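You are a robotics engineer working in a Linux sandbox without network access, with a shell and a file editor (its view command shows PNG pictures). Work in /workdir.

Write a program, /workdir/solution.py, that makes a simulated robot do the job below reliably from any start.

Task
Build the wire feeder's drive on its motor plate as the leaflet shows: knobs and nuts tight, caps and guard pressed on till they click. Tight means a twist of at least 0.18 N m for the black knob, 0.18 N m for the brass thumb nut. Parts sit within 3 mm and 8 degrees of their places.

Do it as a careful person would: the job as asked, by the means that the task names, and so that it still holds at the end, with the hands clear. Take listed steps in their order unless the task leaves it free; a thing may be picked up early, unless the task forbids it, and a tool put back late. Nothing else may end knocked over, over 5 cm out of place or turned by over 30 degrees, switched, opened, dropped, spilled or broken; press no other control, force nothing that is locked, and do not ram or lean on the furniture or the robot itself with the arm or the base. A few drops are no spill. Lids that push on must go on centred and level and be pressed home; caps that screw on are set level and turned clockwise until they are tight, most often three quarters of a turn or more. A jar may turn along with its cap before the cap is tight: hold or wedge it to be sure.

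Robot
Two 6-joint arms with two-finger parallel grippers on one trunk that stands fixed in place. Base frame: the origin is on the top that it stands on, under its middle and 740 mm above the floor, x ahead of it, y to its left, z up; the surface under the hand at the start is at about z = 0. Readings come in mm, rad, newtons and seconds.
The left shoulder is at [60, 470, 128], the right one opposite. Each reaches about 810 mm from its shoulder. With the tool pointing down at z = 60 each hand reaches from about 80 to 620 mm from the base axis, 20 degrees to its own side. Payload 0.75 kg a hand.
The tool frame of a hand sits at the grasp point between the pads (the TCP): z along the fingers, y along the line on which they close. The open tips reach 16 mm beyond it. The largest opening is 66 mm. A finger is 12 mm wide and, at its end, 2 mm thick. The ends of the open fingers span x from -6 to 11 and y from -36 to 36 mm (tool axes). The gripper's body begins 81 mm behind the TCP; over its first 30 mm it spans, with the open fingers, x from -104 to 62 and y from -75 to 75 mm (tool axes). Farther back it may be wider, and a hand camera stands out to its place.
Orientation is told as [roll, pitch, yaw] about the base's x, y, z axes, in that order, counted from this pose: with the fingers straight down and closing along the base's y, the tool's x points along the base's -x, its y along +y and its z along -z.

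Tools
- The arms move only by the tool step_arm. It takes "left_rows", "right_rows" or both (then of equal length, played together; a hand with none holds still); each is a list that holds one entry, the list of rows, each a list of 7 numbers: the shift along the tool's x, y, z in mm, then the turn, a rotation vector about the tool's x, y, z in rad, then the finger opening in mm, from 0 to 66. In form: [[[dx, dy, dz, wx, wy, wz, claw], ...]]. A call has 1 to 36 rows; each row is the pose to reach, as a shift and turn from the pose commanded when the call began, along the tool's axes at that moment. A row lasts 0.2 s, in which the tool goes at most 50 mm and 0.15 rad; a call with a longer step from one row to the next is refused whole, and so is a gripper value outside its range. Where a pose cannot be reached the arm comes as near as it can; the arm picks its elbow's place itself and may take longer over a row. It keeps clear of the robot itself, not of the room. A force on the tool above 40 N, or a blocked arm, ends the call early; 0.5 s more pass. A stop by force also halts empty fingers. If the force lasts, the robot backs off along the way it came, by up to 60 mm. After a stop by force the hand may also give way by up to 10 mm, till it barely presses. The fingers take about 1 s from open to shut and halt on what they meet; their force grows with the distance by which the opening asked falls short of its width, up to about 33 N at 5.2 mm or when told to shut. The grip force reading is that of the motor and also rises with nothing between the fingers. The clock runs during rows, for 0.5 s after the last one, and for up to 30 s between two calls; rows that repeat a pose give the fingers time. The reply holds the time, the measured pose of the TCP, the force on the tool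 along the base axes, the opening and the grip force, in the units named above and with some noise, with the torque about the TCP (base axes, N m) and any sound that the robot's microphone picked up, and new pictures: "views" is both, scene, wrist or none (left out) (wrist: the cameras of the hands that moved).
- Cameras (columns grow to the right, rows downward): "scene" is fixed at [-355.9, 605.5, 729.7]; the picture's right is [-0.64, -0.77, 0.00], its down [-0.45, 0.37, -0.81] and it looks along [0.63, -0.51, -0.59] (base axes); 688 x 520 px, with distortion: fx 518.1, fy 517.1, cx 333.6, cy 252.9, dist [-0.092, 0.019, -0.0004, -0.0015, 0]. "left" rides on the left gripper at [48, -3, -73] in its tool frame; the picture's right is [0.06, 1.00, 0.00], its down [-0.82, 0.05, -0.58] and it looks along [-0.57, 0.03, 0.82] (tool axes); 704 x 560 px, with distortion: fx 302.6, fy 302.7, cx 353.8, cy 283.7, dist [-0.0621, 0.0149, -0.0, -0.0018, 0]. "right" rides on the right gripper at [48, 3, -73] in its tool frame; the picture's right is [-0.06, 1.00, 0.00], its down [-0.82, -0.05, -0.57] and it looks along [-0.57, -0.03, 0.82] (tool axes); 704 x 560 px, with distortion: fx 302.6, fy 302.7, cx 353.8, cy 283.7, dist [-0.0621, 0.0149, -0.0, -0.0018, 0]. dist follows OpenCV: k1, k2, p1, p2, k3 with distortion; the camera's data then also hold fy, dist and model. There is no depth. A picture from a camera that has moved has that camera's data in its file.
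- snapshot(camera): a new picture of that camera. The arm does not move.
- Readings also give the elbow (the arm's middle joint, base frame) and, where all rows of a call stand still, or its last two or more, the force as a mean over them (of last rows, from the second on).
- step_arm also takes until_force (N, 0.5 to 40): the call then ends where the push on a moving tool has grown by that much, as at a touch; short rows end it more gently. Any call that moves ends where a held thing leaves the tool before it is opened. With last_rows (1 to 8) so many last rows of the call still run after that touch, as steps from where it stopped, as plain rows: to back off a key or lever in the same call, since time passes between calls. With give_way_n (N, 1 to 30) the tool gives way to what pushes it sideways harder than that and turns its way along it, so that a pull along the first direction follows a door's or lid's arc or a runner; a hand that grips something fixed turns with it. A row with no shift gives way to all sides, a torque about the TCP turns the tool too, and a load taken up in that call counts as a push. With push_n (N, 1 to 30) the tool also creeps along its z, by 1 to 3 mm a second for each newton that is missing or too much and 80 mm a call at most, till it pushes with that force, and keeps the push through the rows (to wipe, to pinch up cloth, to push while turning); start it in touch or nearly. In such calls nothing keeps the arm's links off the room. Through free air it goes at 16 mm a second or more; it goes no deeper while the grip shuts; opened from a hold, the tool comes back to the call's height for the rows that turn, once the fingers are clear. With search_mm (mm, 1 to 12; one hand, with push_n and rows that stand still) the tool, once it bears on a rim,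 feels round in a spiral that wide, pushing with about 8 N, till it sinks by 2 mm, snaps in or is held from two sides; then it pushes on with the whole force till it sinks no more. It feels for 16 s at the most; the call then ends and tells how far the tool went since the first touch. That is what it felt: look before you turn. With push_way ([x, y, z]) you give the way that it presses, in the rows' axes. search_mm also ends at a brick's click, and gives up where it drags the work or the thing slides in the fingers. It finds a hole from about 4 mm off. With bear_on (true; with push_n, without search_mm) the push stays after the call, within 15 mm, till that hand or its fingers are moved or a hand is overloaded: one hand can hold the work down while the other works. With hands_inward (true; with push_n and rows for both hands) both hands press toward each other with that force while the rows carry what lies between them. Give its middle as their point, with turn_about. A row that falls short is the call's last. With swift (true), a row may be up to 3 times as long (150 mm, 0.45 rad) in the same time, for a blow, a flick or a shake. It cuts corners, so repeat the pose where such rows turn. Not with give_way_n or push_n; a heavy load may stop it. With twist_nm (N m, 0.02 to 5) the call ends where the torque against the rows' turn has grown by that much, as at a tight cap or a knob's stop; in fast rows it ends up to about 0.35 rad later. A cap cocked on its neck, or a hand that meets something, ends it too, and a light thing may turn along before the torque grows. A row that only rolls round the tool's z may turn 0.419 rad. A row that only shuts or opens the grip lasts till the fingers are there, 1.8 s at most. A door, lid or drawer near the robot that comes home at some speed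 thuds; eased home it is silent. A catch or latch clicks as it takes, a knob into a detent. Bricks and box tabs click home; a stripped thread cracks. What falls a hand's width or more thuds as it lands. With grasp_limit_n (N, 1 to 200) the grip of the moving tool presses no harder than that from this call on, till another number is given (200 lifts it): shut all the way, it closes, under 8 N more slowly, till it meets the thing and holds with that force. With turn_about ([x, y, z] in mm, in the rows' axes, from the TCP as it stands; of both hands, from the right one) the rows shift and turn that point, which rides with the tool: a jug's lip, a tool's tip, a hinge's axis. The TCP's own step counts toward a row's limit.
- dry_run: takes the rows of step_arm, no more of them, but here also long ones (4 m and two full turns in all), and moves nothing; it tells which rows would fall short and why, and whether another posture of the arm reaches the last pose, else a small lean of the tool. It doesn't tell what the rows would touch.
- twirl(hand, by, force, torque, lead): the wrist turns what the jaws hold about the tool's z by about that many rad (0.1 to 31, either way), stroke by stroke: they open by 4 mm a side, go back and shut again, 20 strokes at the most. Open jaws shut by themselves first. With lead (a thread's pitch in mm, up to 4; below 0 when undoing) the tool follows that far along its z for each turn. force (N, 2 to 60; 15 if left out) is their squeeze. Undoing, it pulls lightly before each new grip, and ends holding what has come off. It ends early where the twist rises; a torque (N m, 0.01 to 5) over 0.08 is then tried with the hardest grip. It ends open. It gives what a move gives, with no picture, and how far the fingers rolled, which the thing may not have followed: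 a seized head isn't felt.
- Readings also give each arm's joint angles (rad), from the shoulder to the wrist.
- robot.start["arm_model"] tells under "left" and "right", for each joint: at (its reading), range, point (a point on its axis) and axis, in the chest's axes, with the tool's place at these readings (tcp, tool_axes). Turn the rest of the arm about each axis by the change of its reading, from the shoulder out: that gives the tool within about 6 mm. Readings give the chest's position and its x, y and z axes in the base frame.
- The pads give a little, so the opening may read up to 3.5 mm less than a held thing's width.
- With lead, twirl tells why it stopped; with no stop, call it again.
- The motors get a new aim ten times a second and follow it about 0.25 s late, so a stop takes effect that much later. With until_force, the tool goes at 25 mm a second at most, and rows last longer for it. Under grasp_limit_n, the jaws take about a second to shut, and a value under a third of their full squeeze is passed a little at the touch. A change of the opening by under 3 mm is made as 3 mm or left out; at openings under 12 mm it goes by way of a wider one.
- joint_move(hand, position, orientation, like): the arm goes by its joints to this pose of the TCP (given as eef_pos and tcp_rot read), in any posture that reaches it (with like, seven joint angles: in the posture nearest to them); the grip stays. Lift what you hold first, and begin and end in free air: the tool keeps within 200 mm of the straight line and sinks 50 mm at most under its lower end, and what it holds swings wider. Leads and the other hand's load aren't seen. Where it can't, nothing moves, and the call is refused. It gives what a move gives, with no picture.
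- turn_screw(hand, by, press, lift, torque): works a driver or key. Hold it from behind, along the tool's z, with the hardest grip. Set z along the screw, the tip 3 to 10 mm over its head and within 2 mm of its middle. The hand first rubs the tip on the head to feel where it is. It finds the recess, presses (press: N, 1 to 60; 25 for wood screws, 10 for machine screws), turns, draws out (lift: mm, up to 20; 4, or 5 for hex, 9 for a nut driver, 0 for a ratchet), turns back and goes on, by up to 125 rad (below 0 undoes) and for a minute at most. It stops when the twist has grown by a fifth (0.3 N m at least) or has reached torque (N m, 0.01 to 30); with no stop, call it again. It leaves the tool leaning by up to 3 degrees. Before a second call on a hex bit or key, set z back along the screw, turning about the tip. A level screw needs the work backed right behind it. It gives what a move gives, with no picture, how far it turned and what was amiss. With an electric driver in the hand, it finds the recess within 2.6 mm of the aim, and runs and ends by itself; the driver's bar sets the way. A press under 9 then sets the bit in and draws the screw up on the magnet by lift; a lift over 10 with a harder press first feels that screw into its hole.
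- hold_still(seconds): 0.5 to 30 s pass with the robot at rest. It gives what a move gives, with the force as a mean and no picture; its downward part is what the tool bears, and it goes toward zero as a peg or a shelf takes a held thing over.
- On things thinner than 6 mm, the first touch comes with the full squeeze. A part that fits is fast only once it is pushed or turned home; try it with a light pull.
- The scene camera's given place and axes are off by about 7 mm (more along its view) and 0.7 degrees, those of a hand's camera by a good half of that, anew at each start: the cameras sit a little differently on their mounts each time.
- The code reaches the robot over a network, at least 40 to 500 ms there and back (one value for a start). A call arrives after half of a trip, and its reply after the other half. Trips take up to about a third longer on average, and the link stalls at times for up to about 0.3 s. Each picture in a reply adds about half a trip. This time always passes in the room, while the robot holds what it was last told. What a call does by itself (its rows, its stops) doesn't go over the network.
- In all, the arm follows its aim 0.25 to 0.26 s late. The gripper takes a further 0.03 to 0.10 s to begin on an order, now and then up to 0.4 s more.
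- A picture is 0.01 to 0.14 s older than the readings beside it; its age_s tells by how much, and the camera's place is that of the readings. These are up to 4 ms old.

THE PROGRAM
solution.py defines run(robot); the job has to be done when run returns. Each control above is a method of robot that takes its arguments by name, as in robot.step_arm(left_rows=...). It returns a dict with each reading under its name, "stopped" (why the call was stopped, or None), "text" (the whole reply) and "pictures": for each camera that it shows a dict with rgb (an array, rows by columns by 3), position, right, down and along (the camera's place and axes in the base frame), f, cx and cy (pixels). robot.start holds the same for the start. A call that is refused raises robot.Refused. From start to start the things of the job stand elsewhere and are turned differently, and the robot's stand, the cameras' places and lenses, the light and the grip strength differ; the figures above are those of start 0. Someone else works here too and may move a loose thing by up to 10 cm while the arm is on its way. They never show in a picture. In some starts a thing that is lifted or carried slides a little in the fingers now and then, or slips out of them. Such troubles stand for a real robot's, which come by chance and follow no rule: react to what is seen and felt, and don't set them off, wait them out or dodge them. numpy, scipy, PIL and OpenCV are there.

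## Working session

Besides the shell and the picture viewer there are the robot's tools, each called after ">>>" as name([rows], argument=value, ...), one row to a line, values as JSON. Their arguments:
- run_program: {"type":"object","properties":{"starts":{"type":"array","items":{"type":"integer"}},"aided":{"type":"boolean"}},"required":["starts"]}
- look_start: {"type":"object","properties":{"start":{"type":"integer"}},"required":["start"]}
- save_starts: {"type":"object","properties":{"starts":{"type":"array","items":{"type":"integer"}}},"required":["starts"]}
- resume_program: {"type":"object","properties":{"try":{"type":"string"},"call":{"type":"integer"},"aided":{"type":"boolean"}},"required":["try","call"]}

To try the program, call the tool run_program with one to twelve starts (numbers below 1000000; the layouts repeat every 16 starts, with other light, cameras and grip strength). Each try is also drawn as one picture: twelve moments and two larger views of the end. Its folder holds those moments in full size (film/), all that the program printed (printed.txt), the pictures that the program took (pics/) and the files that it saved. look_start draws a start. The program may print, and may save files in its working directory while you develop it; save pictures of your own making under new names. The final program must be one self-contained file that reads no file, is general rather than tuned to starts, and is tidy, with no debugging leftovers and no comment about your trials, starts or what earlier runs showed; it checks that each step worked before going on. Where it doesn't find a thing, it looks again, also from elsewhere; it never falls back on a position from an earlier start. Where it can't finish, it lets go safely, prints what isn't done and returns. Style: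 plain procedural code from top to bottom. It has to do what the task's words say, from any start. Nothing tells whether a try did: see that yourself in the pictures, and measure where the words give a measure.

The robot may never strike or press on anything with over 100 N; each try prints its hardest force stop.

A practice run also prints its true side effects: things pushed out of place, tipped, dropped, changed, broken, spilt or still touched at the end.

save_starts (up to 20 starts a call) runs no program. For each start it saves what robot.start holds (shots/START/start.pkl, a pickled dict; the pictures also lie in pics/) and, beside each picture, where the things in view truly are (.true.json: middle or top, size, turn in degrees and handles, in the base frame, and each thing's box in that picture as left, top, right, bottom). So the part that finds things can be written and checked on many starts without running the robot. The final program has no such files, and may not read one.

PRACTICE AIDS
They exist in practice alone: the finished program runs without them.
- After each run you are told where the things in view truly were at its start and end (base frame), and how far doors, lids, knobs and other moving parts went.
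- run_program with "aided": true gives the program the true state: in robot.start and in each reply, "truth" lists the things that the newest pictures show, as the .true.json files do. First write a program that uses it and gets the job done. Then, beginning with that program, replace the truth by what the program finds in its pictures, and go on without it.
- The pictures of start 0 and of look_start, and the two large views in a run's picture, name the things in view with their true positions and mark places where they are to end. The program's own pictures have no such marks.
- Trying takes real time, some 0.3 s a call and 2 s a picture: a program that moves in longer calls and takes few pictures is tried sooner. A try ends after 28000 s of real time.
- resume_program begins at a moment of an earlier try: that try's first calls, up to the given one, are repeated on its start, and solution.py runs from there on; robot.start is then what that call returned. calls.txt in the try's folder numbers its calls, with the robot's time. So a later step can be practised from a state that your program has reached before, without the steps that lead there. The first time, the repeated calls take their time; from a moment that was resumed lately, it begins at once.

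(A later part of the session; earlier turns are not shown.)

```bash
cd /workdir; cat src/65_pick.py src/70_seat.py src/72_fasten.py
```

```text
# ---------------------------------------------------------------- picking a part up and putting it down

def pick_options(job, hand, part, leans=((0, 0),)):
    """The (rating, grasp) with which this hand can take the part, best first."""
    kind, things = part["kind"], obstacles(job, but=part)
    options = []
    for yaw in grasp_yaws(kind):
        for pitch, roll in leans:
            grasp = grasp_on(kind, yaw, pitch, roll)
            rating = rate(hand, part["place"] @ grasp, kind["width"] + 10, things, 7.0)
            if rating is not None:
                options.append((rating - abs(pitch) - 3 * abs(roll), grasp))
    return sorted(options, key=lambda option: -option[0])


def nearest_twin(place, kind, like):
    """The pose that looks the same as place and is turned most nearly as like."""
    yaw = yaw_of(inverse(place) @ like)
    return place @ flat(0, 0, 0, yaw - wrap(yaw, kind["period"]) if kind["period"] else yaw)


def gripped(pinch, place):
    """How a part at this pose (tool frame) lies once the fingers have shut on it."""
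    rotation = place[:3, :3] @ turn(np.cross(unit(place[1, :3] * pinch["axes"]), place[1, :3]))
    return pose(carry(place, pinch["grip"]) * (1, 0, 1), rotation) @ pose(-pinch["grip"])


def holding(hand):
    """Whether the part is still between the fingers; if not, it is struck from the hand."""
    if hand["held"] and read(hand, "width") < hand["held"]["width"] - 5:
        say('LOST', hand['held']['kind']['name'], tool_now(hand)[:3, 3])  # dev
        hand["last_seen"][hand["held"]["kind"]["name"]] = tool_now(hand)[:3, 3] * (1, 1, 0)
        hand["held"] = None
    return hand["held"] is not None


def widest_opening(width, tool, things):
    """An opening round a part of that width that keeps the fingers off its neighbours."""
    return next((width + spare for spare in (18, 14, 10) if clearance(hand_bodies(tool, width + spare), things, 5) > 4),
                width + 7)


def on_plate(place):
    return place[2, 3] > 30


def on_table(place):
    """Whether a part at this pose stands upright on the table."""
    return place[2, 3] < 7 and tilt_of(place) < 0.14


def shows_well(kind, support):
    """Whether so much support for its edges proves a part on the plate; teeth give little."""
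    return support > (0.25 if kind is GEAR else 0.38)


def locate(job, view, kind, place):
    """The pose of a part that is near this one, or None; and the fit's support."""
    if on_table(place):
        seen = fit_loose(study(job, view), kind, place)
        return seen["place"] if seen["merit"] > 0.3 else None, seen["support"]
    back, span = inverse(camera_of(view)), 2 if tilt_of(place) < 0.3 else 4
    blockers = fingers_in(view, 2.0) + [(join_shapes(assembly(job)), back @ job["plate"], -0.7)]
    start, _ = shift_shape(view, kind["shape"], back @ place, lattice(span, span, span, 1.0), blockers)
    doubt = [2, 2, 2, 0.03, 0.03, 0.001 if not kind["period"] else 0.15 if tilt_of(place) < 0.3 else 0.03]
    seen, support, _ = fit_shape(view, kind["shape"], start, doubt, (4, 3, 2, 1.5, 1.5), blockers)
    return inverse(back) @ seen if shows_well(kind, support) else None, support


def clear_of(kind, place, tool, gap):
    """The tool's pose, drawn back till the fingertips are that far from a part at this pose."""
    return drawn_back(tool, gap + 16 - carry(inverse(tool) @ place, kind["shape"]["corners"])[:, 2].min())


def close_on(job, hand, kind, pinch, place, tool):
    """Brings the open fingers round the part, checks by eye that they stand right, and shuts them."""
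    first, stance = place, pose(-carry(place, pinch["grip"])) @ tool
    above = clear_of(kind, place, tool, 8)
    if not (glide(hand, above, 10.0) and settle(hand, above, 2.0, 2)):
        return False
    if not glide(hand, tool, 5.0, until_force=10.0) and np.linalg.norm((tool_now(hand) - tool)[:3, 3]) > 6:
        return False
    for leeway in (1.0, 1.0, 1.3, 1.8):
        seen, support = locate(job, look(hand), kind, place)
        if seen is None and pinch is kind:
            break
        place = place if seen is None else seen
        tool = flat(*carry(place, pinch["grip"]), yaw_of(place @ inverse(first))) @ stance
        miss = (inverse(tool_now(hand)) @ tool)[:3, 3]
        say('  at grip', miss, support)  # dev
        if (np.abs(miss) < leeway * np.array([2.0, 3.0, 2.6])).all():
            width = set_claw(hand, 0, grasp_limit_n=200) + 1.5
            say('  width', width, pinch['width'])  # dev
            if width > 6 and abs(width - pinch["width"]) < (3.5 if pinch is kind else 5 if on_plate(place) else 20):
                hand["held"] = dict(kind=kind, width=kind["width"] if pinch is kind else width, support=support,
                                    place=gripped(pinch, inverse(tool_now(hand)) @ place))
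            break
        if not settle(hand, tool, 1.2, 3):
            break
    return hand["held"] is not None


def pick(job, hand, part, grasp):
    """Looks at an upright part from near by and takes it. False if it wasn't as expected or the fingers missed it."""
    kind = part["kind"]
    place = levelled(part["place"] @ pose(kind["grip"])) @ pose(-kind["grip"])
    clear_way(job, hand)
    job["last_seen"][kind["name"]] = middle_of(part) * (1, 1, 0)
    hand["claw"] = opening = widest_opening(kind["width"], place @ grasp, obstacles(job, but=part))
    if not travel(job, hand, clear_of(kind, place, place @ grasp, 45), rest=1):
        return False
    if not on_plate(place):
        part["clarity"] = 0.0
        again = [other for other in take_stock(job, look(hand)) if other["kind"] is kind and same_spot(part, other)]
        say('pick', kind['name'], hand['name'], middle_of(part), [(middle_of(p), round(p['merit'], 2)) for p in again])  # dev
        strike(job, part)
        if not again:
            return False
        part, before, place = again[0], place, levelled(nearest_twin(again[0]["place"], kind, place))
        if kind["keyed"] and abs(yaw_of(inverse(before) @ place)) > 0.3:
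            return False
        if clearance(hand_bodies(place @ grasp, opening), obstacles(job, but=part), 1) < -2:
            return False
    close_on(job, hand, kind, kind, place, place @ grasp)
    strike(job, part)
    if not hand["held"]:
        set_claw(hand, opening)
        back_off(hand, 40)
    return hand["held"] is not None


def see_held(view):
    """Fits the held part in the picture and notes how it lies in the hand. False if it can't be made out."""
    hand, tips = view["hand"], pose((0, 0, 16))
    held, blockers = hand["held"], fingers_in(view)
    kind = held["kind"]
    shape = join_shapes([(kind["shape"], inverse(tips) @ held["place"])])
    guess = inverse(camera_seat(hand, hand["flaws"])) @ tips
    doubt = np.array([1.0, 0.25, 1.0, 0.008, 0.03, 0.03 if kind["period"] else 0.004])
    place, support, _ = fit_shape(view, shape, guess, doubt, (3, 2, 1.5, 1.5), blockers)
    say('  held', (twist_of(inverse(guess) @ place) * (1, 1, 1, 57.3, 57.3, 57.3)).round(1).tolist(), support, held['support'])  # dev
    if support < 0.9 * held["support"]:
        yaws = np.arange(-0.4, 0.41, 0.1) if kind["period"] and kind["axes"].sum() > 1 else [0.0]
        starts = [shift_shape(view, shape, guess @ pose(rotation=(0, pitch, 0)) @ flat(0, 0, 0, yaw), lattice(8, 0, 10, 1.0),
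                              blockers, 3.0) for pitch in np.arange(-0.7, 0.71, 0.1) for yaw in yaws]
        slid = max((fit_shape(view, shape, start, 2.5 * doubt, (6, 4, 3, 2, 1.5, 1.5), blockers)
                    for start, _ in sorted(starts, key=lambda found: -found[1])[:4]), key=lambda fit: fit[1])
        say('  slid?', (twist_of(inverse(guess) @ slid[0]) * (1, 1, 1, 57.3, 57.3, 57.3)).round(1).tolist(), slid[1], 'SLID' * int(slid[1] > 1.25 * support))  # dev
        if slid[1] > 1.25 * support:
            place, support, _ = slid
    known = support > 0.55 * held["support"]
    if known:
        held["place"] = tips @ inverse(guess) @ place @ inverse(tips) @ held["place"]
    return known


def well_held(held):
    """Whether the part lies in the fingers squarely and deeply enough to be put in its seat."""
    x, _, z = carry(held["place"], held["kind"]["grip"]) - (0, 0, 16)
    return tilt_of(held["place"] @ DOWN) < (0.1 if held["kind"] in THREADED else 0.25) and -4 < x < 6.5 and abs(z) < 5


# ---------------------------------------------------------------- putting a part in its place on the plate

def assembly(job, but=None):
    """The plate with the parts on it, as (shape, pose in the plate's frame)."""
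    return [(PLATE, np.eye(4))] + [(part["kind"]["shape"], part["place"]) for part in job["mounted"] if part is not but]


def see_plate(job, view, blockers):
    """The plate's pose as this view shows it, and the fit's support."""
    shape, camera = join_shapes(assembly(job)), camera_of(view)
    guess = inverse(camera) @ job["plate"]
    start, _ = shift_shape(view, shape, guess, lattice(4, 4, 2, 1.0), blockers)
    place, support, _ = fit_shape(view, shape, guess, [2, 2, 1.5, .008, .008, .008], (4, 3, 2, 1.5, 1.5), blockers, start)
    say('  plate', twist_of(inverse(guess) @ place) * (1, 1, 1, 57.3, 57.3, 57.3), support)  # dev
    return camera @ place, support


def seat_options(job, hand, seat, grasp):
    """The (rating, pose on the plate) with which this hand can bring a part so held to its seat, best first."""
    kind, things = seat["kind"], fixtures(job)
    options = []
    for yaw in np.arange(0, 2 * np.pi - 0.01, kind["period"] if kind["keyed"] else np.radians(10)):
        place = seat["place"] @ flat(0, 0, 0, yaw)
        rating = rate(hand, job["plate"] @ place @ grasp, kind["width"] + 6, things, 5.0)
        if rating is not None:
            options.append((rating, place))
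    return sorted(options, key=lambda option: -option[0])


def hover_height(job, hand, place):
    """How far over its seat the held part has room on all sides."""
    things, held = assembly(job), hand["held"]
    for height in np.arange(6, 70, 2.0):
        tool = raised(place, height) @ inverse(held["place"])
        if clearance(hand_bodies(tool, held["width"], held), things, 4) > 3.5:
            break
    return height + 3


def sight_seat(job, hand, place):
    """From one picture: the tool's pose with the held part on its seat, and how far the part is from there.

    Both are None if the part has to be gripped anew.
    """
    view, held = look(hand), hand["held"]
    if not (holding(hand) and see_held(view) and well_held(held)):
        return None, None
    seen = inverse(camera_seat(hand, hand["flaws"])) @ held["place"]
    plate, _ = see_plate(job, view, fingers_in(view, 1.5) + [(held["kind"]["shape"], seen, 1.5)])
    offset = inverse(plate @ place) @ tool_now(hand) @ held["place"]
    say('  offset', twist_of(offset) * (1, 1, 1, 57.3, 57.3, 57.3))  # dev
    if not held["kind"]["keyed"]:
        place, offset = place @ flat(0, 0, 0, yaw_of(offset)), flat(0, 0, 0, -yaw_of(offset)) @ offset
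    return plate @ place @ inverse(held["place"]), offset


def touch_down(hand, tool, force=7.0):
    """Lowers the hand straight to this pose's height and a little past it, till it bears on something."""
    here = tool_now(hand)
    glide(hand, raised(here, tool[2, 3] - here[2, 3] - 4), 3.0, rest=2, until_force=force)
    say('  down', tool_now(hand)[:3, 3] - tool[:3, 3], read(hand, 'contact_force'))  # dev
    return tool_now(hand)[2, 3] - tool[2, 3]


def relax(hand):
    """Lets the arm give way till it no longer strains at what it holds, so that it won't jump when it lets go."""
    send(hand, still(7), give_way_n=1.0)


def feel_in(hand, height):
    """Pushes the held part on, and feels round for the hole if the tool doesn't get down to this height."""
    send(hand, still(10), push_n=6.0)
    if tool_now(hand)[2, 3] > height and holding(hand):
        send(hand, still(3), push_n=10.0, search_mm=3.0)
    relax(hand)


def insert(job, hand, place):
    """Brings the held part onto its seat, as far as it goes without turning or pressing.

    Returns the tool's pose with the part all the way home, or None.
    """
    held = hand["held"]
    kind, height = held["kind"], hover_height(job, hand, place)
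    tool = job["plate"] @ place @ inverse(held["place"])
    offset = (inverse(job["plate"] @ place) @ tool_now(hand) @ held["place"])[:3, 3]
    if kind in THREADED + PRESSED and np.linalg.norm(offset[:2]) < 3 and offset[2] < kind["start"] + 2.0:
        return raised(tool_now(hand), -offset[2])
    if not (travel(job, hand, raised(tool, height + 14)) and glide(hand, raised(tool, height + 2), 5.0)):
        return None
    for _ in range(4):
        tool, _ = sight_seat(job, hand, place)
        if tool is None or rate(hand, tool, kind["width"], fixtures(job), 1.0) is None:
            return None
        if not (settle(hand, raised(tool, height), 0.55, 6, carry(held["place"], kind["ends"])) and holding(hand)):
            return None
        say('  lined', tool_now(hand)[:3, 3] - tool[:3, 3])  # dev
        if touch_down(hand, tool) > kind["start"] + 1.2 and holding(hand):
            feel_in(hand, tool[2, 3] + kind["start"] + 1.2)
            say('  felt', tool_now(hand)[:3, 3] - tool[:3, 3], read(hand, 'contact_force'))  # dev
        if kind in THREADED and holding(hand) and tool_now(hand)[2, 3] - tool[2, 3] < kind["start"] + 2.0:
            return tool
        tool, offset = sight_seat(job, hand, place)
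        if tool is None:
            return None
        misses = carry(offset, kind["ends"]) - kind["ends"]
        if misses[:, 2].max() < kind["start"] + 2.0 and np.abs(misses[:, :2]).max() < 2.2:
            if kind is ARM and abs(yaw_of(offset)) > 0.006:
                roll(hand, yaw_of(offset), 0.02)
            return tool
        if not glide(hand, raised(tool_now(hand), height + 4 - offset[2, 3]), 5.0):
            return None
    return None


def let_go(job, hand, width):
    """Opens the fingers as far as there is room, and draws them back."""
    hand["held"], tool = None, tool_now(hand)
    set_claw(hand, widest_opening(width, tool, obstacles(job)))
    if side_miss(hand, tool, [(0, 0, 16)]) > 2.5:
        say('  jumped', tool_now(hand)[:3, 3] - tool[:3, 3])  # dev
        glide(hand, drawn_back(tool, 3))
    glide(hand, drawn_back(tool, 40), 7.0, rest=0)


def examine(job, view, seat):
    """What the view shows at this seat: the part's pose in the plate's frame, or None if it isn't there."""
    kind, back = seat["kind"], inverse(camera_of(view))
    others = dict(job, mounted=[other for other in job["mounted"] if other is not seat])
    plate, _ = see_plate(others, view, fingers_in(view, 1.5) + [(kind["shape"], back @ job["plate"] @ seat["place"], 3.0)])
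    blockers = fingers_in(view, 1.5) + [(join_shapes(assembly(others)), back @ plate, -0.7)]
    guess = back @ plate @ seat["place"]
    yaws = [0] if not kind["period"] else np.arange(-0.12, 0.13, 0.04) if kind["keyed"] else np.arange(0, kind["period"], 0.15)
    doubt = [0.5, 0.5, 1.0, 0.02, 0.02, 0.05 if kind["period"] else 0.001]

    def best_fit(places, shifts):
        start, _ = max((shift_shape(view, kind["shape"], place, shifts, blockers) for place in places), key=lambda found: found[1])
        return fit_shape(view, kind["shape"], start, doubt, (4, 3, 2, 1.5, 1.5), blockers)

    turned = [guess @ flat(0, 0, 0, yaw) for yaw in yaws]
    cocked = [guess @ pose((0, 0, 5), tilt) for tilt in np.vstack([circle(0.13, 0, corners=8), circle(0.26, 0, corners=12)])]
    fits = [best_fit(turned, lattice(2.1, 2.1, 0.7, 0.7)), best_fit(turned, lattice(1, 1, 8, 1.0) + (0, 0, 10)),
            best_fit(cocked, lattice(3, 3, 4, 1.0))]
    place, support, _ = fits[np.argmax([fit[1] for fit in fits] + np.array([0.08, 0, -0.07]))]
    say('  examine', kind['name'], *[(twist_of(inverse(guess) @ f[0]) * (1, 1, 1, 57.3, 57.3, 57.3)).round(1).tolist() + [round(f[1], 2)] for f in fits])  # dev
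    return inverse(back @ plate) @ place if shows_well(kind, support) else None


def at_home(seat, place):
    """Whether a part at this pose on the plate sits as it should; None is no part."""
    if place is None:
        return False
    kind, offset = seat["kind"], inverse(seat["place"]) @ place
    turned = yaw_of(offset) * kind["keyed"]
    if kind is ARM and not -0.06 < -turned * seat["side"] < 0.02:
        return False
    return np.linalg.norm(offset[:2, 3]) < 2.6 and offset[2, 3] < 2.5 and tilt_of(offset) < 0.1 and abs(turned) < 0.11


# ---------------------------------------------------------------- screwing on and pressing home

LEAD = 1.25 / (2 * np.pi)
ROLL_END = 2.8
# The twist to be read at rest: well over the 0.18 N m asked for, as the wrist's friction is read with it.
TIGHT = 0.3


def roll(hand, angle, step, rest=0, **options):
    """Sets the claw, then rolls the wrist (clockwise above 0). Returns whether it ran through, and how far it rolled."""
    before = joints_now(hand)[5]
    angles = np.r_[np.linspace(0, angle, 2 + int(abs(angle) / step)), np.full(rest, angle)]
    free = send(hand, np.outer(angles, (0, 0, 0, 0, 0, 1)), **options)
    say('  roll', angle, joints_now(hand)[5] - before, tool_now(hand)[:3, 3], read(hand, 'width'), 'M%.3f' % read(hand, 'moment')[2], read(hand, 'contact_force'))  # dev
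    return free, joints_now(hand)[5] - before


def new_grip(hand, kind, place, wrist, within):
    """Opens, rolls the wrist to this angle, and brings the fingers to their grip on the part at this pose."""
    hand["claw"] = kind["width"] + 12
    roll(hand, wrist - joints_now(hand)[5], 0.41)
    yaw = yaw_of(inverse(place) @ tool_now(hand) @ DOWN)
    settle(hand, place @ grasp_on(kind, yaw), within, 4)
    hand["claw"] = 0.0


def tighten(hand):
    """Turns on in small steps with the hardest grip, as long as that holds. True once the twist stays above TIGHT."""
    width, twist = set_claw(hand, 0, grasp_limit_n=200), 0.0
    for _ in range(12):
        if twist >= TIGHT or read(hand, "width") < width - 1.2 or not holding(hand):
            break
        step = 0.14 if twist < 0.12 else 0.07
        roll(hand, step, step, rest=2)
        twist = read(hand, "moment")[2]
    return twist >= TIGHT


def screw_on(hand, tool):
    """Turns the held part, which stands on its thread, till it is tight; tool is the pose with the part home."""
    kind, home = hand["held"]["kind"], tool @ hand["held"]["place"]
    left = tool_now(hand)[2, 3] - tool[2, 3]
    start = dict(push_n=4.0)
    for _ in range(14):
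        free, turned = roll(hand, ROLL_END - joints_now(hand)[5], 0.41, twist_nm=0.12, grasp_limit_n=15, **start)
        if start:
            relax(hand)
        start = {}
        left -= LEAD * turned
        if holding(hand) and (not free or left < -2):
            new_grip(hand, kind, raised(home, max(left, 0) - 1), min(joints_now(hand)[5], 1.0), 1.0)
            if tighten(hand):
                return True
        if not holding(hand):
            return False
        new_grip(hand, kind, raised(home, max(left, 0)), -ROLL_END, 1.8)
    return False


def press_down(hand):
    """Pushes along the fingers till a click is heard."""
    for force in (24.0, 30.0):
        if "snap" not in hand["heard"]:
            send(hand, still(8), push_n=force)
            say('  press', tool_now(hand)[:3, 3], read(hand, 'contact_force'), hand['heard'])  # dev
    relax(hand)
    return "snap" in hand["heard"]


def press_with_tips(job, hand, kind, place):
    """Presses on the top of a part that stands at this pose, with the fingers shut."""
    yaw = yaw_of(inverse(place) @ tool_now(hand) @ DOWN)
    tool = place @ pose((*kind["grip"][:2], kind["height"])) @ upright(0, 0, 0, yaw) @ pose((-2, 0, -16))
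    set_claw(hand, 0)
    if settle(hand, raised(tool, 6), 1.0, 4):
        touch_down(hand, tool)
        press_down(hand)
    back_off(hand, 30)
    set_claw(hand, OPEN)
    return "snap" in hand["heard"]


def fasten(job, hand, kind, tool):
    """Makes the held part fast on its seat as its kind calls for, and lets go. True if that was felt or heard."""
    home = tool @ hand["held"]["place"]
    fast = screw_on(hand, tool) if kind in THREADED else kind not in PRESSED or press_down(hand)
    let_go(job, hand, kind["width"])
    return fast or (kind in PRESSED and press_with_tips(job, hand, kind, home))
```

```bash
cd /workdir; cat src/75_plan.py src/78_stray.py
```

```text
# ---------------------------------------------------------------- choosing the hand and the grasp

GOOD_ENOUGH = -4.5
LEANS = [[(0, 0)], [(pitch, roll) for pitch in (-0.2, 0, 0.2) for roll in (-0.1, 0, 0.1)],
         [(pitch, roll) for pitch in (-0.65, -0.4, 0.4, 0.65) for roll in (-0.1, 0, 0.1)]]


def ways_to_seat(job, seat):
    """All (rating, hand, grasp, pose on the plate) for this seat; for a round part the grasp's yaw is of no account."""
    kind, ways = seat["kind"], []
    for hand in job["hands"].values():
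        for yaw in grasp_yaws(kind) if kind["keyed"] else [0.0]:
            grasp = grasp_on(kind, yaw)
            ways += [(rating, hand, grasp, place) for rating, place in seat_options(job, hand, seat, grasp)[:1]]
    best = max((way[0] for way in ways), default=0)
    return [way for way in ways if way[0] > best - 1.5]


def plan_direct(job, part, ways):
    """The best (rating, hand, grasp, pose on the plate) that takes the part from the table to its seat, or None."""
    plans = []
    for rating, hand, grasp, place in ways:
        if part["kind"]["keyed"]:
            first = rate(hand, part["place"] @ grasp, part["kind"]["width"] + 10, obstacles(job, but=part), 7.0)
            plans += [] if first is None else [(rating + first, hand, grasp, place)]
        else:
            plans += [(rating + first, hand, other, place @ grasp @ inverse(other))
                      for first, other in pick_options(job, hand, part)[:1]]
    best = max(plans, key=lambda plan: plan[0], default=None)
    return best if best and best[0] > max(way[0] for way in ways) + GOOD_ENOUGH else None


def free_spots(job, kind, hands):
    """Places on the table with room for such a part that all these hands reach, best first."""
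    spots = lattice(200, 440, 0, 20) + (280, 0, 0)
    reach = np.array([np.linalg.norm((spots - hand["shoulder"])[:, :2], axis=1) for hand in hands])
    within = (reach.max(0) < 570) & (reach.min(0) > 250)
    spots, reach = spots[within], reach.max(0)[within]
    room = np.full(len(spots), kind["size"] / 2 + 35)
    for shape, place in obstacles(job):
        points = carry(inverse(place), spots + (0, 0, 4))
        for body in shape["bodies"]:
            if carry(place, body["corners"])[:, 2].min() < 45:
                under = np.c_[points[:, :2], np.clip(points[:, 2], *np.sort(body["corners"][:, 2])[[0, -1]])]
                room = np.minimum(room, (under @ body["planes"][:, :3].T + body["planes"][:, 3]).max(1))
    merit = room - 0.15 * np.maximum(reach, 480) - 0.01 * np.linalg.norm(spots - job["plate"][:3, 3], axis=1)
    return spots[np.argsort(-merit)]


def plan_spot(job, hand, ways):
    """A pose on the table, as upright as can be, to which the hand can bring its part and from which it can go on."""
    held, things = hand["held"], obstacles(job)
    kind, grasp, width = held["kind"], inverse(held["place"]), held["width"] + 10
    spots = free_spots(job, kind, [hand, *(way[1] for way in sorted(ways, key=lambda way: -way[0])[:1])])
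    for tip in (0, 0.1, 0.2, 0.3, 0.45, 0.6, 0.9, 1.2, 1.57, 1.9, 2.3, np.pi):
        lie = pose(rotation=tip * unit(np.cross(grasp[:3, 2], (0, 0, -1)))) @ pose(-kind["middle"])
        lie = raised(lie, -lowest([(kind["shape"], lie)]))
        if lowest(hand_bodies(lie @ grasp, width)) < -1 or lowest([(PALM, lie @ grasp)]) < 6:
            continue
        plans = []
        for spot in spots[:200:2]:
            for yaw in np.radians(np.arange(0, 360, 30)):
                place = flat(*spot, yaw) @ lie
                rating = rate(hand, place @ grasp, width, things, 12.0)
                if rating is not None:
                    facing = 3 * unit(place[:2, 2]) @ unit((hand["shoulder"] - spot)[:2]) * (tip > 0.3)
                    plans.append((rating + clearance([(kind["shape"], place)], things, 15.0) - 15 + facing, place))
            if sum(rating > 2.5 * (tip > 0.3) for rating, _ in plans) > 10:
                break
        places = [place for rating, place in sorted(plans, key=lambda plan: -plan[0])[:25] if rating > -12]
        if places:
            direct = (place for place in places if not tip and plan_direct(job, dict(kind=kind, place=place), ways))
            return next(direct, places[0])
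    return None


def plan_pick(job, part):
    """The hand and the grasp that take the part best, leaning if need be; both None if there is none."""
    picks = []
    for leans in LEANS:
        picks += [(rating, hand, grasp) for hand in job["hands"].values()
                  for rating, grasp in pick_options(job, hand, part, leans)[:1]]
        if picks and max(pick[0] for pick in picks) > GOOD_ENOUGH:
            break
    return max(picks, key=lambda pick: pick[0], default=(0, None, None))[1:]


def put_down(job, hand, ways):
    """Sets the held part down on a free spot, from where one of these ways leads to its seat. Returns its pose or None."""
    held = hand["held"]
    for _ in range(4):
        place = plan_spot(job, hand, ways) if holding(hand) else None
        if place is None or not travel(job, hand, raised(place, 50) @ inverse(held["place"])):
            continue
        view = look(hand)
        if not holding(hand):
            break
        see_held(view)
        take_stock(job, view)
        tool = place @ inverse(held["place"])
        say('put_down', hand['name'], twist_of(place), tilt_of(place), tilt_of(tool @ DOWN))  # dev
        if (clearance(hand_bodies(tool, held["width"] + 10, held), obstacles(job), 3.0) < 2 or joint_room(hand, tool) < 0
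                or lowest([(PALM, tool)]) < 3):
            continue
        if glide(hand, raised(tool, 14), 8.0) and holding(hand):
            touch_down(hand, raised(tool, -5), 5.0)
        if not holding(hand):
            break
        place = tool_now(hand) @ held["place"]
        job["last_seen"][held["kind"]["name"]] = carry(place, held["kind"]["middle"]) * (1, 1, 0)
        let_go(job, hand, held["width"])
        return place
    return None


# ---------------------------------------------------------------- parts that have fallen or been moved

def add_clues(job, view, kind):
    """Adds a map to the view: up to 1 where it shows this kind's colours and nothing known has them, -1 at other colours."""
    back, colours = inverse(study(job, view)["camera"]), main_colours(kind)
    parts = [(part["kind"], back @ part["place"]) for part in job["loose"] if surplus(job, part["kind"]) <= 0]
    parts += [(seat["kind"], back @ job["plate"] @ seat["place"]) for seat in job["mounted"]]
    view["blockers"] += [(other["shape"], place, 0.0) for other, place in parts]
    shares = colour_shares(view["tints"], 1.0)
    pale = bool(colours & {"white", "silver"})
    share = np.max([0.7 * pale * shares["dark"], *(shares[colour] for colour in colours)], 0)
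    deck = hidden_pixels(view, [(DECK, back @ job["plate"], -1.0)])
    alike = [(other["shape"], place, 3.5) for other, place in parts if pale or colours & main_colours(other)]
    bare = deck & ~hidden_pixels(view, [(other["shape"], place, 3.0) for other, place in parts] + fingers_in(view, 3.0))
    if bare.sum() > 200:
        unlike = np.abs(view["tints"] - np.median(view["tints"][bare], 0)) / (0.45, 0.05, 0.07)
        share = np.where(deck, share * np.clip(2 * unlike.max(2) - 1, 0, 1), share)
    if pale or "dark" in colours:
        alike.append((POSTS, back @ job["plate"], 1.5))
    known = hidden_pixels(view, alike) | ~(view["free"] | deck) | hidden_pixels(view, fingers_in(view, 2.0))
    view["clues"] = np.where(known, np.minimum(2 * share - 1, 0), 2 * share - 1).astype(np.float32)
    return view


def clue_peaks(job, views, kind, middle=None):
    """The places on the table and over the plate where these views show the most clues, the best first."""
    peaks = []
    for height in (10.0, PLATE_HEIGHT + 10, PLATE_HEIGHT + 22, PLATE_HEIGHT + 34):
        grid = np.stack(np.meshgrid(np.arange(-120, 700, 4.0), np.arange(-660, 660, 4.0), height), -1)[:, :, 0]
        over_plate = (np.abs(carry(inverse(job["plate"]), grid)[..., :2]) < (66, 104)).all(2)
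        maps, weights = [], []
        for view in views:
            seen = carry(inverse(view["camera"]), grid)
            spots, distance = pixels(view, seen), np.linalg.norm(seen, axis=2)
            weights.append(in_frame(view, spots) & (seen[..., 2] > 0.45 * distance) & (distance < 480))
            clues = sample(cv2.blur(np.maximum(view["clues"], 0), (3, 3)), spots) * weights[-1]
            maps.append(np.sqrt(cv2.GaussianBlur(clues, (0, 0), 1.5) + 0.003))
        heap = np.sum(np.multiply(maps, weights), 0) / (np.sum(weights, 0) + 0.5)
        heap = cv2.GaussianBlur(heap ** 2, (0, 0), kind["size"] / 24) * (over_plate == (height > PLATE_HEIGHT))
        if middle is not None:
            heap *= np.exp(-((grid - middle)[..., :2] ** 2).sum(2) / 110.0 ** 2)
        top = (heap == cv2.dilate(heap, np.ones((7, 7)))) & (heap > 0.05)
        peaks += zip(heap[top], grid[top])
    places = []
    for strength, place in sorted(peaks, key=lambda peak: -peak[0]):
        if all(np.linalg.norm(place - other) > 35 for other in places):
            say('  peak', place, strength) if len(places) < 4 else None  # dev
            places.append(place)
    return places


def ways_to_lie(kind):
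    """Rotations spread over all the ways in which such a part may lie."""
    count = 90 if kind["keyed"] else 200
    spins = np.arange(0, kind["period"], np.pi / 9) if kind["keyed"] else [0.0]
    return [Rotation.from_euler("ZYZ", (2.4 * number, np.arccos(1 - 2 * number / (count - 1)), spin)).as_matrix()
            for number in range(count) for spin in spins]


def cover_clues(views, kind, place, shifts):
    """After the best of these shifts: the area of the clues under the part's outline, its pose, and the outline's area."""
    covered, area, cell = 0.0, 0.0, kind["size"] ** 0.5 / 3.5
    for view in views:
        back = inverse(view["camera"])
        middle = carry(back, carry(place, kind["middle"]) + np.vstack([np.zeros(3), shifts]))
        step = cell * view["f"] / middle[0, 2]
        outlines = [pixels(view, carry(back @ place, corners)) / step for corners, colour in kind["solids"]
                    if colour == kind["solids"][0][1]]
        corner = np.vstack(outlines).min(0)
        canvas = np.zeros((np.ptp(np.vstack(outlines), axis=0)[::-1] + 2).astype(int), np.uint8)
        for outline in outlines:
            cv2.fillConvexPoly(canvas, cv2.convexHull(np.round(16 * (outline - corner)).astype(np.int32)), 1, shift=4)
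        spots, moves = step * (corner + np.argwhere(canvas)[:, ::-1]), pixels(view, middle)
        spots = np.float32(spots + (moves[1:] - moves[0])[:, None])
        covered += cv2.remap(view["near clues"], spots, None, cv2.INTER_NEAREST).sum(1) * cell ** 2
        area += spots.shape[1] * cell ** 2
    return covered.max(), pose(shifts[covered.argmax()]) @ place, area


def fit_views(views, kind, place):
    """Fits a part's pose to the edges of all these views, each of which may be a little off. Also gives the support."""
    shape, place = join_shapes([(kind["shape"], pose(-kind["middle"]))]), place @ pose(kind["middle"])
    for play_room, reaches in ((0.15, (6, 4, 3)), (0.08, (4, 3, 2)), (0.015, (3, 2, 1.5))):
        doubt = np.array([2.5, 2.5, 2.5, play_room, play_room, play_room if kind["period"] else 0.001])
        weight, pull, supports = 0.2 * np.diag(1 / doubt ** 2), 0, []
        for view in views:
            guess = inverse(view["camera"]) @ place
            start, _ = shift_shape(view, shape, guess, lattice(2, 2, 2, 1.0), view["blockers"])
            seen, support, told = fit_shape(view, shape, guess, doubt, reaches, view["blockers"], start)
            scale = whitener(told, [1.5, 1.5, 1.5, 0.02, 0.02, 0.02])
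            weight, pull = weight + scale.T @ scale, pull + scale.T @ scale @ twist_of(inverse(guess) @ seen)
            supports.append(support)
        step = np.linalg.solve(weight, pull)
        place = place @ pose(step[:3], step[3:])
    return place @ pose(-kind["middle"]), np.mean(sorted(supports)[len(views) // 3:])


def same_lie(kind, place, other):
    change = inverse(place) @ other
    return tilt_of(change) < 0.45 and (not kind["keyed"] or abs(wrap(yaw_of(change), kind["period"])) < 0.45)


def fit_stray(job, views, kind, spot, guesses):
    """A record of the part that lies in any way near this spot, or at one of the guessed poses; None if none shows."""
    for view in views:
        depth = carry(inverse(view["camera"]), spot)[2] - 12
        view["near clues"] = cv2.GaussianBlur(view["clues"] * ~hidden_pixels(view, view["blockers"], depth), (0, 0), 1.5)
    span = max(9, kind["size"] / 5)
    tries = [cover_clues(views, kind, pose(spot, lie) @ pose(-kind["middle"]), lattice(span, span, span, span / 2))
             for lie in ways_to_lie(kind)]
    starts = []
    for _, place, _ in sorted(tries, key=lambda found: -found[0]):
        if len(starts) < 14 and not any(same_lie(kind, place, other) for other in starts):
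            starts.append(place)
    fits = []
    for place in starts:
        best = cover_clues(views, kind, place, lattice(6, 6, 6, 2.0))
        for step in np.vstack([size * sign * np.eye(3) for size in (0.2, 0.1, 0.05) for sign in (1, -1)]):
            turned = best[1] @ pose(kind["middle"], step) @ pose(-kind["middle"])
            best = max(best, cover_clues(views, kind, turned, lattice(1.5, 1.5, 1.5, 1.5)), key=lambda found: found[0])
        fits.append(fit_views(views, kind, best[1]))
    level = max((found for found in tries if tilt_of(found[1]) < 0.01), key=lambda found: found[0])[1]
    level = raised(level, PLATE_HEIGHT * (spot[2] > PLATE_HEIGHT) - level[2, 3])
    fits += [fit_views(views, kind, place) for place in (cover_clues(views, kind, level, lattice(9, 9, 0, 1.5))[1], *guesses)]
    covers = [cover_clues(views, kind, place, lattice(1, 1, 1, 1.0)) for place, _ in fits]
    area, parts = np.median([cover[2] for cover in covers]), []
    for (place, support), cover in zip(fits, covers):
        if kind in REVERSIBLE and place[2, 2] < 0:
            place = place @ pose((0, 0, kind["height"]), (np.pi, 0, 0))
        body = [(kind["shape"], place)]
        sunk = -min(lowest(body) + 3, clearance(body, obstacles(job), 0.0) + 3, 0)
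        parts.append(dict(kind=kind, place=place, colour=cover[0] / area, support=support, clarity=9.0, checked=True,
                          merit=cover[0] / area + support - 0.03 * sunk + 0.08 * (tilt_of(place) < 0.14)))
    parts.sort(key=lambda part: -part["merit"])
    say('  stray', kind['name'], middle_of(parts[0]), [(round(np.degrees(tilt_of(p['place']))), round(p['colour'], 2), round(p['support'], 2), round(p['merit'], 2)) for p in parts[:3]])  # dev
    note('stray', kind['name'], spot, guesses, parts[0]['place'], _plain(job))  # dev
    return parts[0] if parts[0]["merit"] > 0.6 and shows_well(kind, parts[0]["support"] + 0.08) else None


def clue_views(job, kind, spot, distance):
    """Pictures of this spot from three sides, with their clues."""
    views = []
    for _ in range(3):
        view = view_spot(job, spot, distance, slant=-0.35)
        views += [add_clues(job, view, kind)] if view else []
    return views


def inspect(job, seat, spot):
    """Looks closely round this spot for a part for the seat. Returns its record, or None."""
    kind, home = seat["kind"], job["plate"] @ seat["place"]
    for _ in range(2):
        views = clue_views(job, kind, spot, 150.0 + kind["size"] / 4)
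        peaks = clue_peaks(job, views, kind, spot) if views else []
        near_home = np.linalg.norm((spot - home[:3, 3])[:2]) < 40
        if not views or not (peaks or near_home):
            return None
        aim, spot = spot, peaks[0] if peaks else carry(home, kind["middle"])
        if np.linalg.norm(aim - spot) < 45:
            break
    return fit_stray(job, views, kind, spot, [raised(home, height) for height in (0, kind["start"] + 4) if near_home])


def search(job, seat):
    """Looks for a missing part where it was last, round there, on the plate and all over. Returns its record, or None."""
    kind = seat["kind"]

    def spots():
        last = job["last_seen"].get(kind["name"])
        if last is not None:
            over_plate = (np.abs(carry(inverse(job["plate"]), last)[:2]) < (62, 100)).all()
            last = last + (0, 0, 10 + PLATE_HEIGHT * over_plate)
            yield last
            yield from clue_peaks(job, clue_views(job, kind, last, 270.0), kind)[:2]
        yield from clue_peaks(job, clue_views(job, kind, job["plate"][:3, 3], 230.0), kind)[:2]
        for stations in (STATIONS, OTHER_STATIONS):
            yield from clue_peaks(job, [add_clues(job, view, kind) for view in survey(job, stations)], kind)[:3]

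    for spot in spots():
        say('search', kind['name'], spot)  # dev
        part = inspect(job, seat, spot)
        if part:
            job["loose"] = [other for other in job["loose"] if surplus(job, other["kind"]) <= 0 or not same_spot(part, other)]
            return part
    return None


def plan_rescue(job, part):
    """The (hand, pinch, tool pose) that takes a fallen part from as near its top as can be, or None."""
    kind, place = part["kind"], part["place"]
    body, options = (kind["shape"], place), []
    for pinch in kind["pinches"]:
        for yaw in np.radians(np.arange(0, 360, 6)):
            askew = skew(pinch, place, yaw)
            for pitch in np.arange(-0.9, 0.91, 0.075) if askew < 0.45 else ():
                tool = upright(*carry(place, pinch["grip"]), yaw, pitch) @ pose((-2, 0, -12))
                lift = max(0, 2 - lowest(hand_bodies(tool, pinch["width"])[1:]))
                angle = np.arccos(np.clip(-tool[:3, 2] @ place[:3, 2], -1, 1))
                missed = sum(np.abs(twist_of(inverse(other) @ tool) / (15, 15, 15, .3, .3, .3)).max() < 1 for other in job["missed"])
                options.append((angle + 5 * max(angle - 0.8, 0) + 6 * askew + 0.6 * lift + 3 * missed, pinch, raised(tool, lift)))
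    things, best = obstacles(job) + [body], (-np.inf, None)
    for cost, pinch, tool in sorted(options, key=lambda option: option[0]):
        if 0.5 - cost < best[0]:
            break
        for hand in job["hands"].values():
            ratings = [rate(hand, drawn_back(tool, way), pinch["width"] + 10, things, 4.5) for way in (0, 20)]
            if None not in ratings and min(ratings) - cost > best[0] and ease(hand, clear_of(kind, place, tool, 30)) > 0:
                if clearance(hand_bodies(tool, pinch["width"] + 4), [body], 0.0) > -1:
                    best = min(ratings) - cost, (hand, pinch, tool)
    say('rescue', kind['name'], best[0], best[1] and (best[1][0]['name'], best[1][1]['grip'], best[1][1]['width'], round(tilt_of(best[1][2] @ DOWN), 2)))  # dev
    return best[1]


def rescue(job, part, ways):
    """Takes a fallen part and sets it on the table as nearly upright as the hand can."""
    kind, place, plan = part["kind"], part["place"], plan_rescue(job, part)
    job["last_seen"][kind["name"]] = middle_of(part) * (1, 1, 0)
    if plan is None:
        return
    hand, pinch, tool = plan
    job["loose"].append(part)
    clear_way(job, hand)
    hand["claw"] = opening = widest_opening(pinch["width"], tool, obstacles(job))
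    there = travel(job, hand, clear_of(kind, place, tool, 30))
    strike(job, part)
    if there and close_on(job, hand, kind, pinch, place, tool):
        put_down(job, hand, ways)
    else:
        job["missed"].append(tool)
        set_claw(hand, opening)
        back_off(hand, 40)
```

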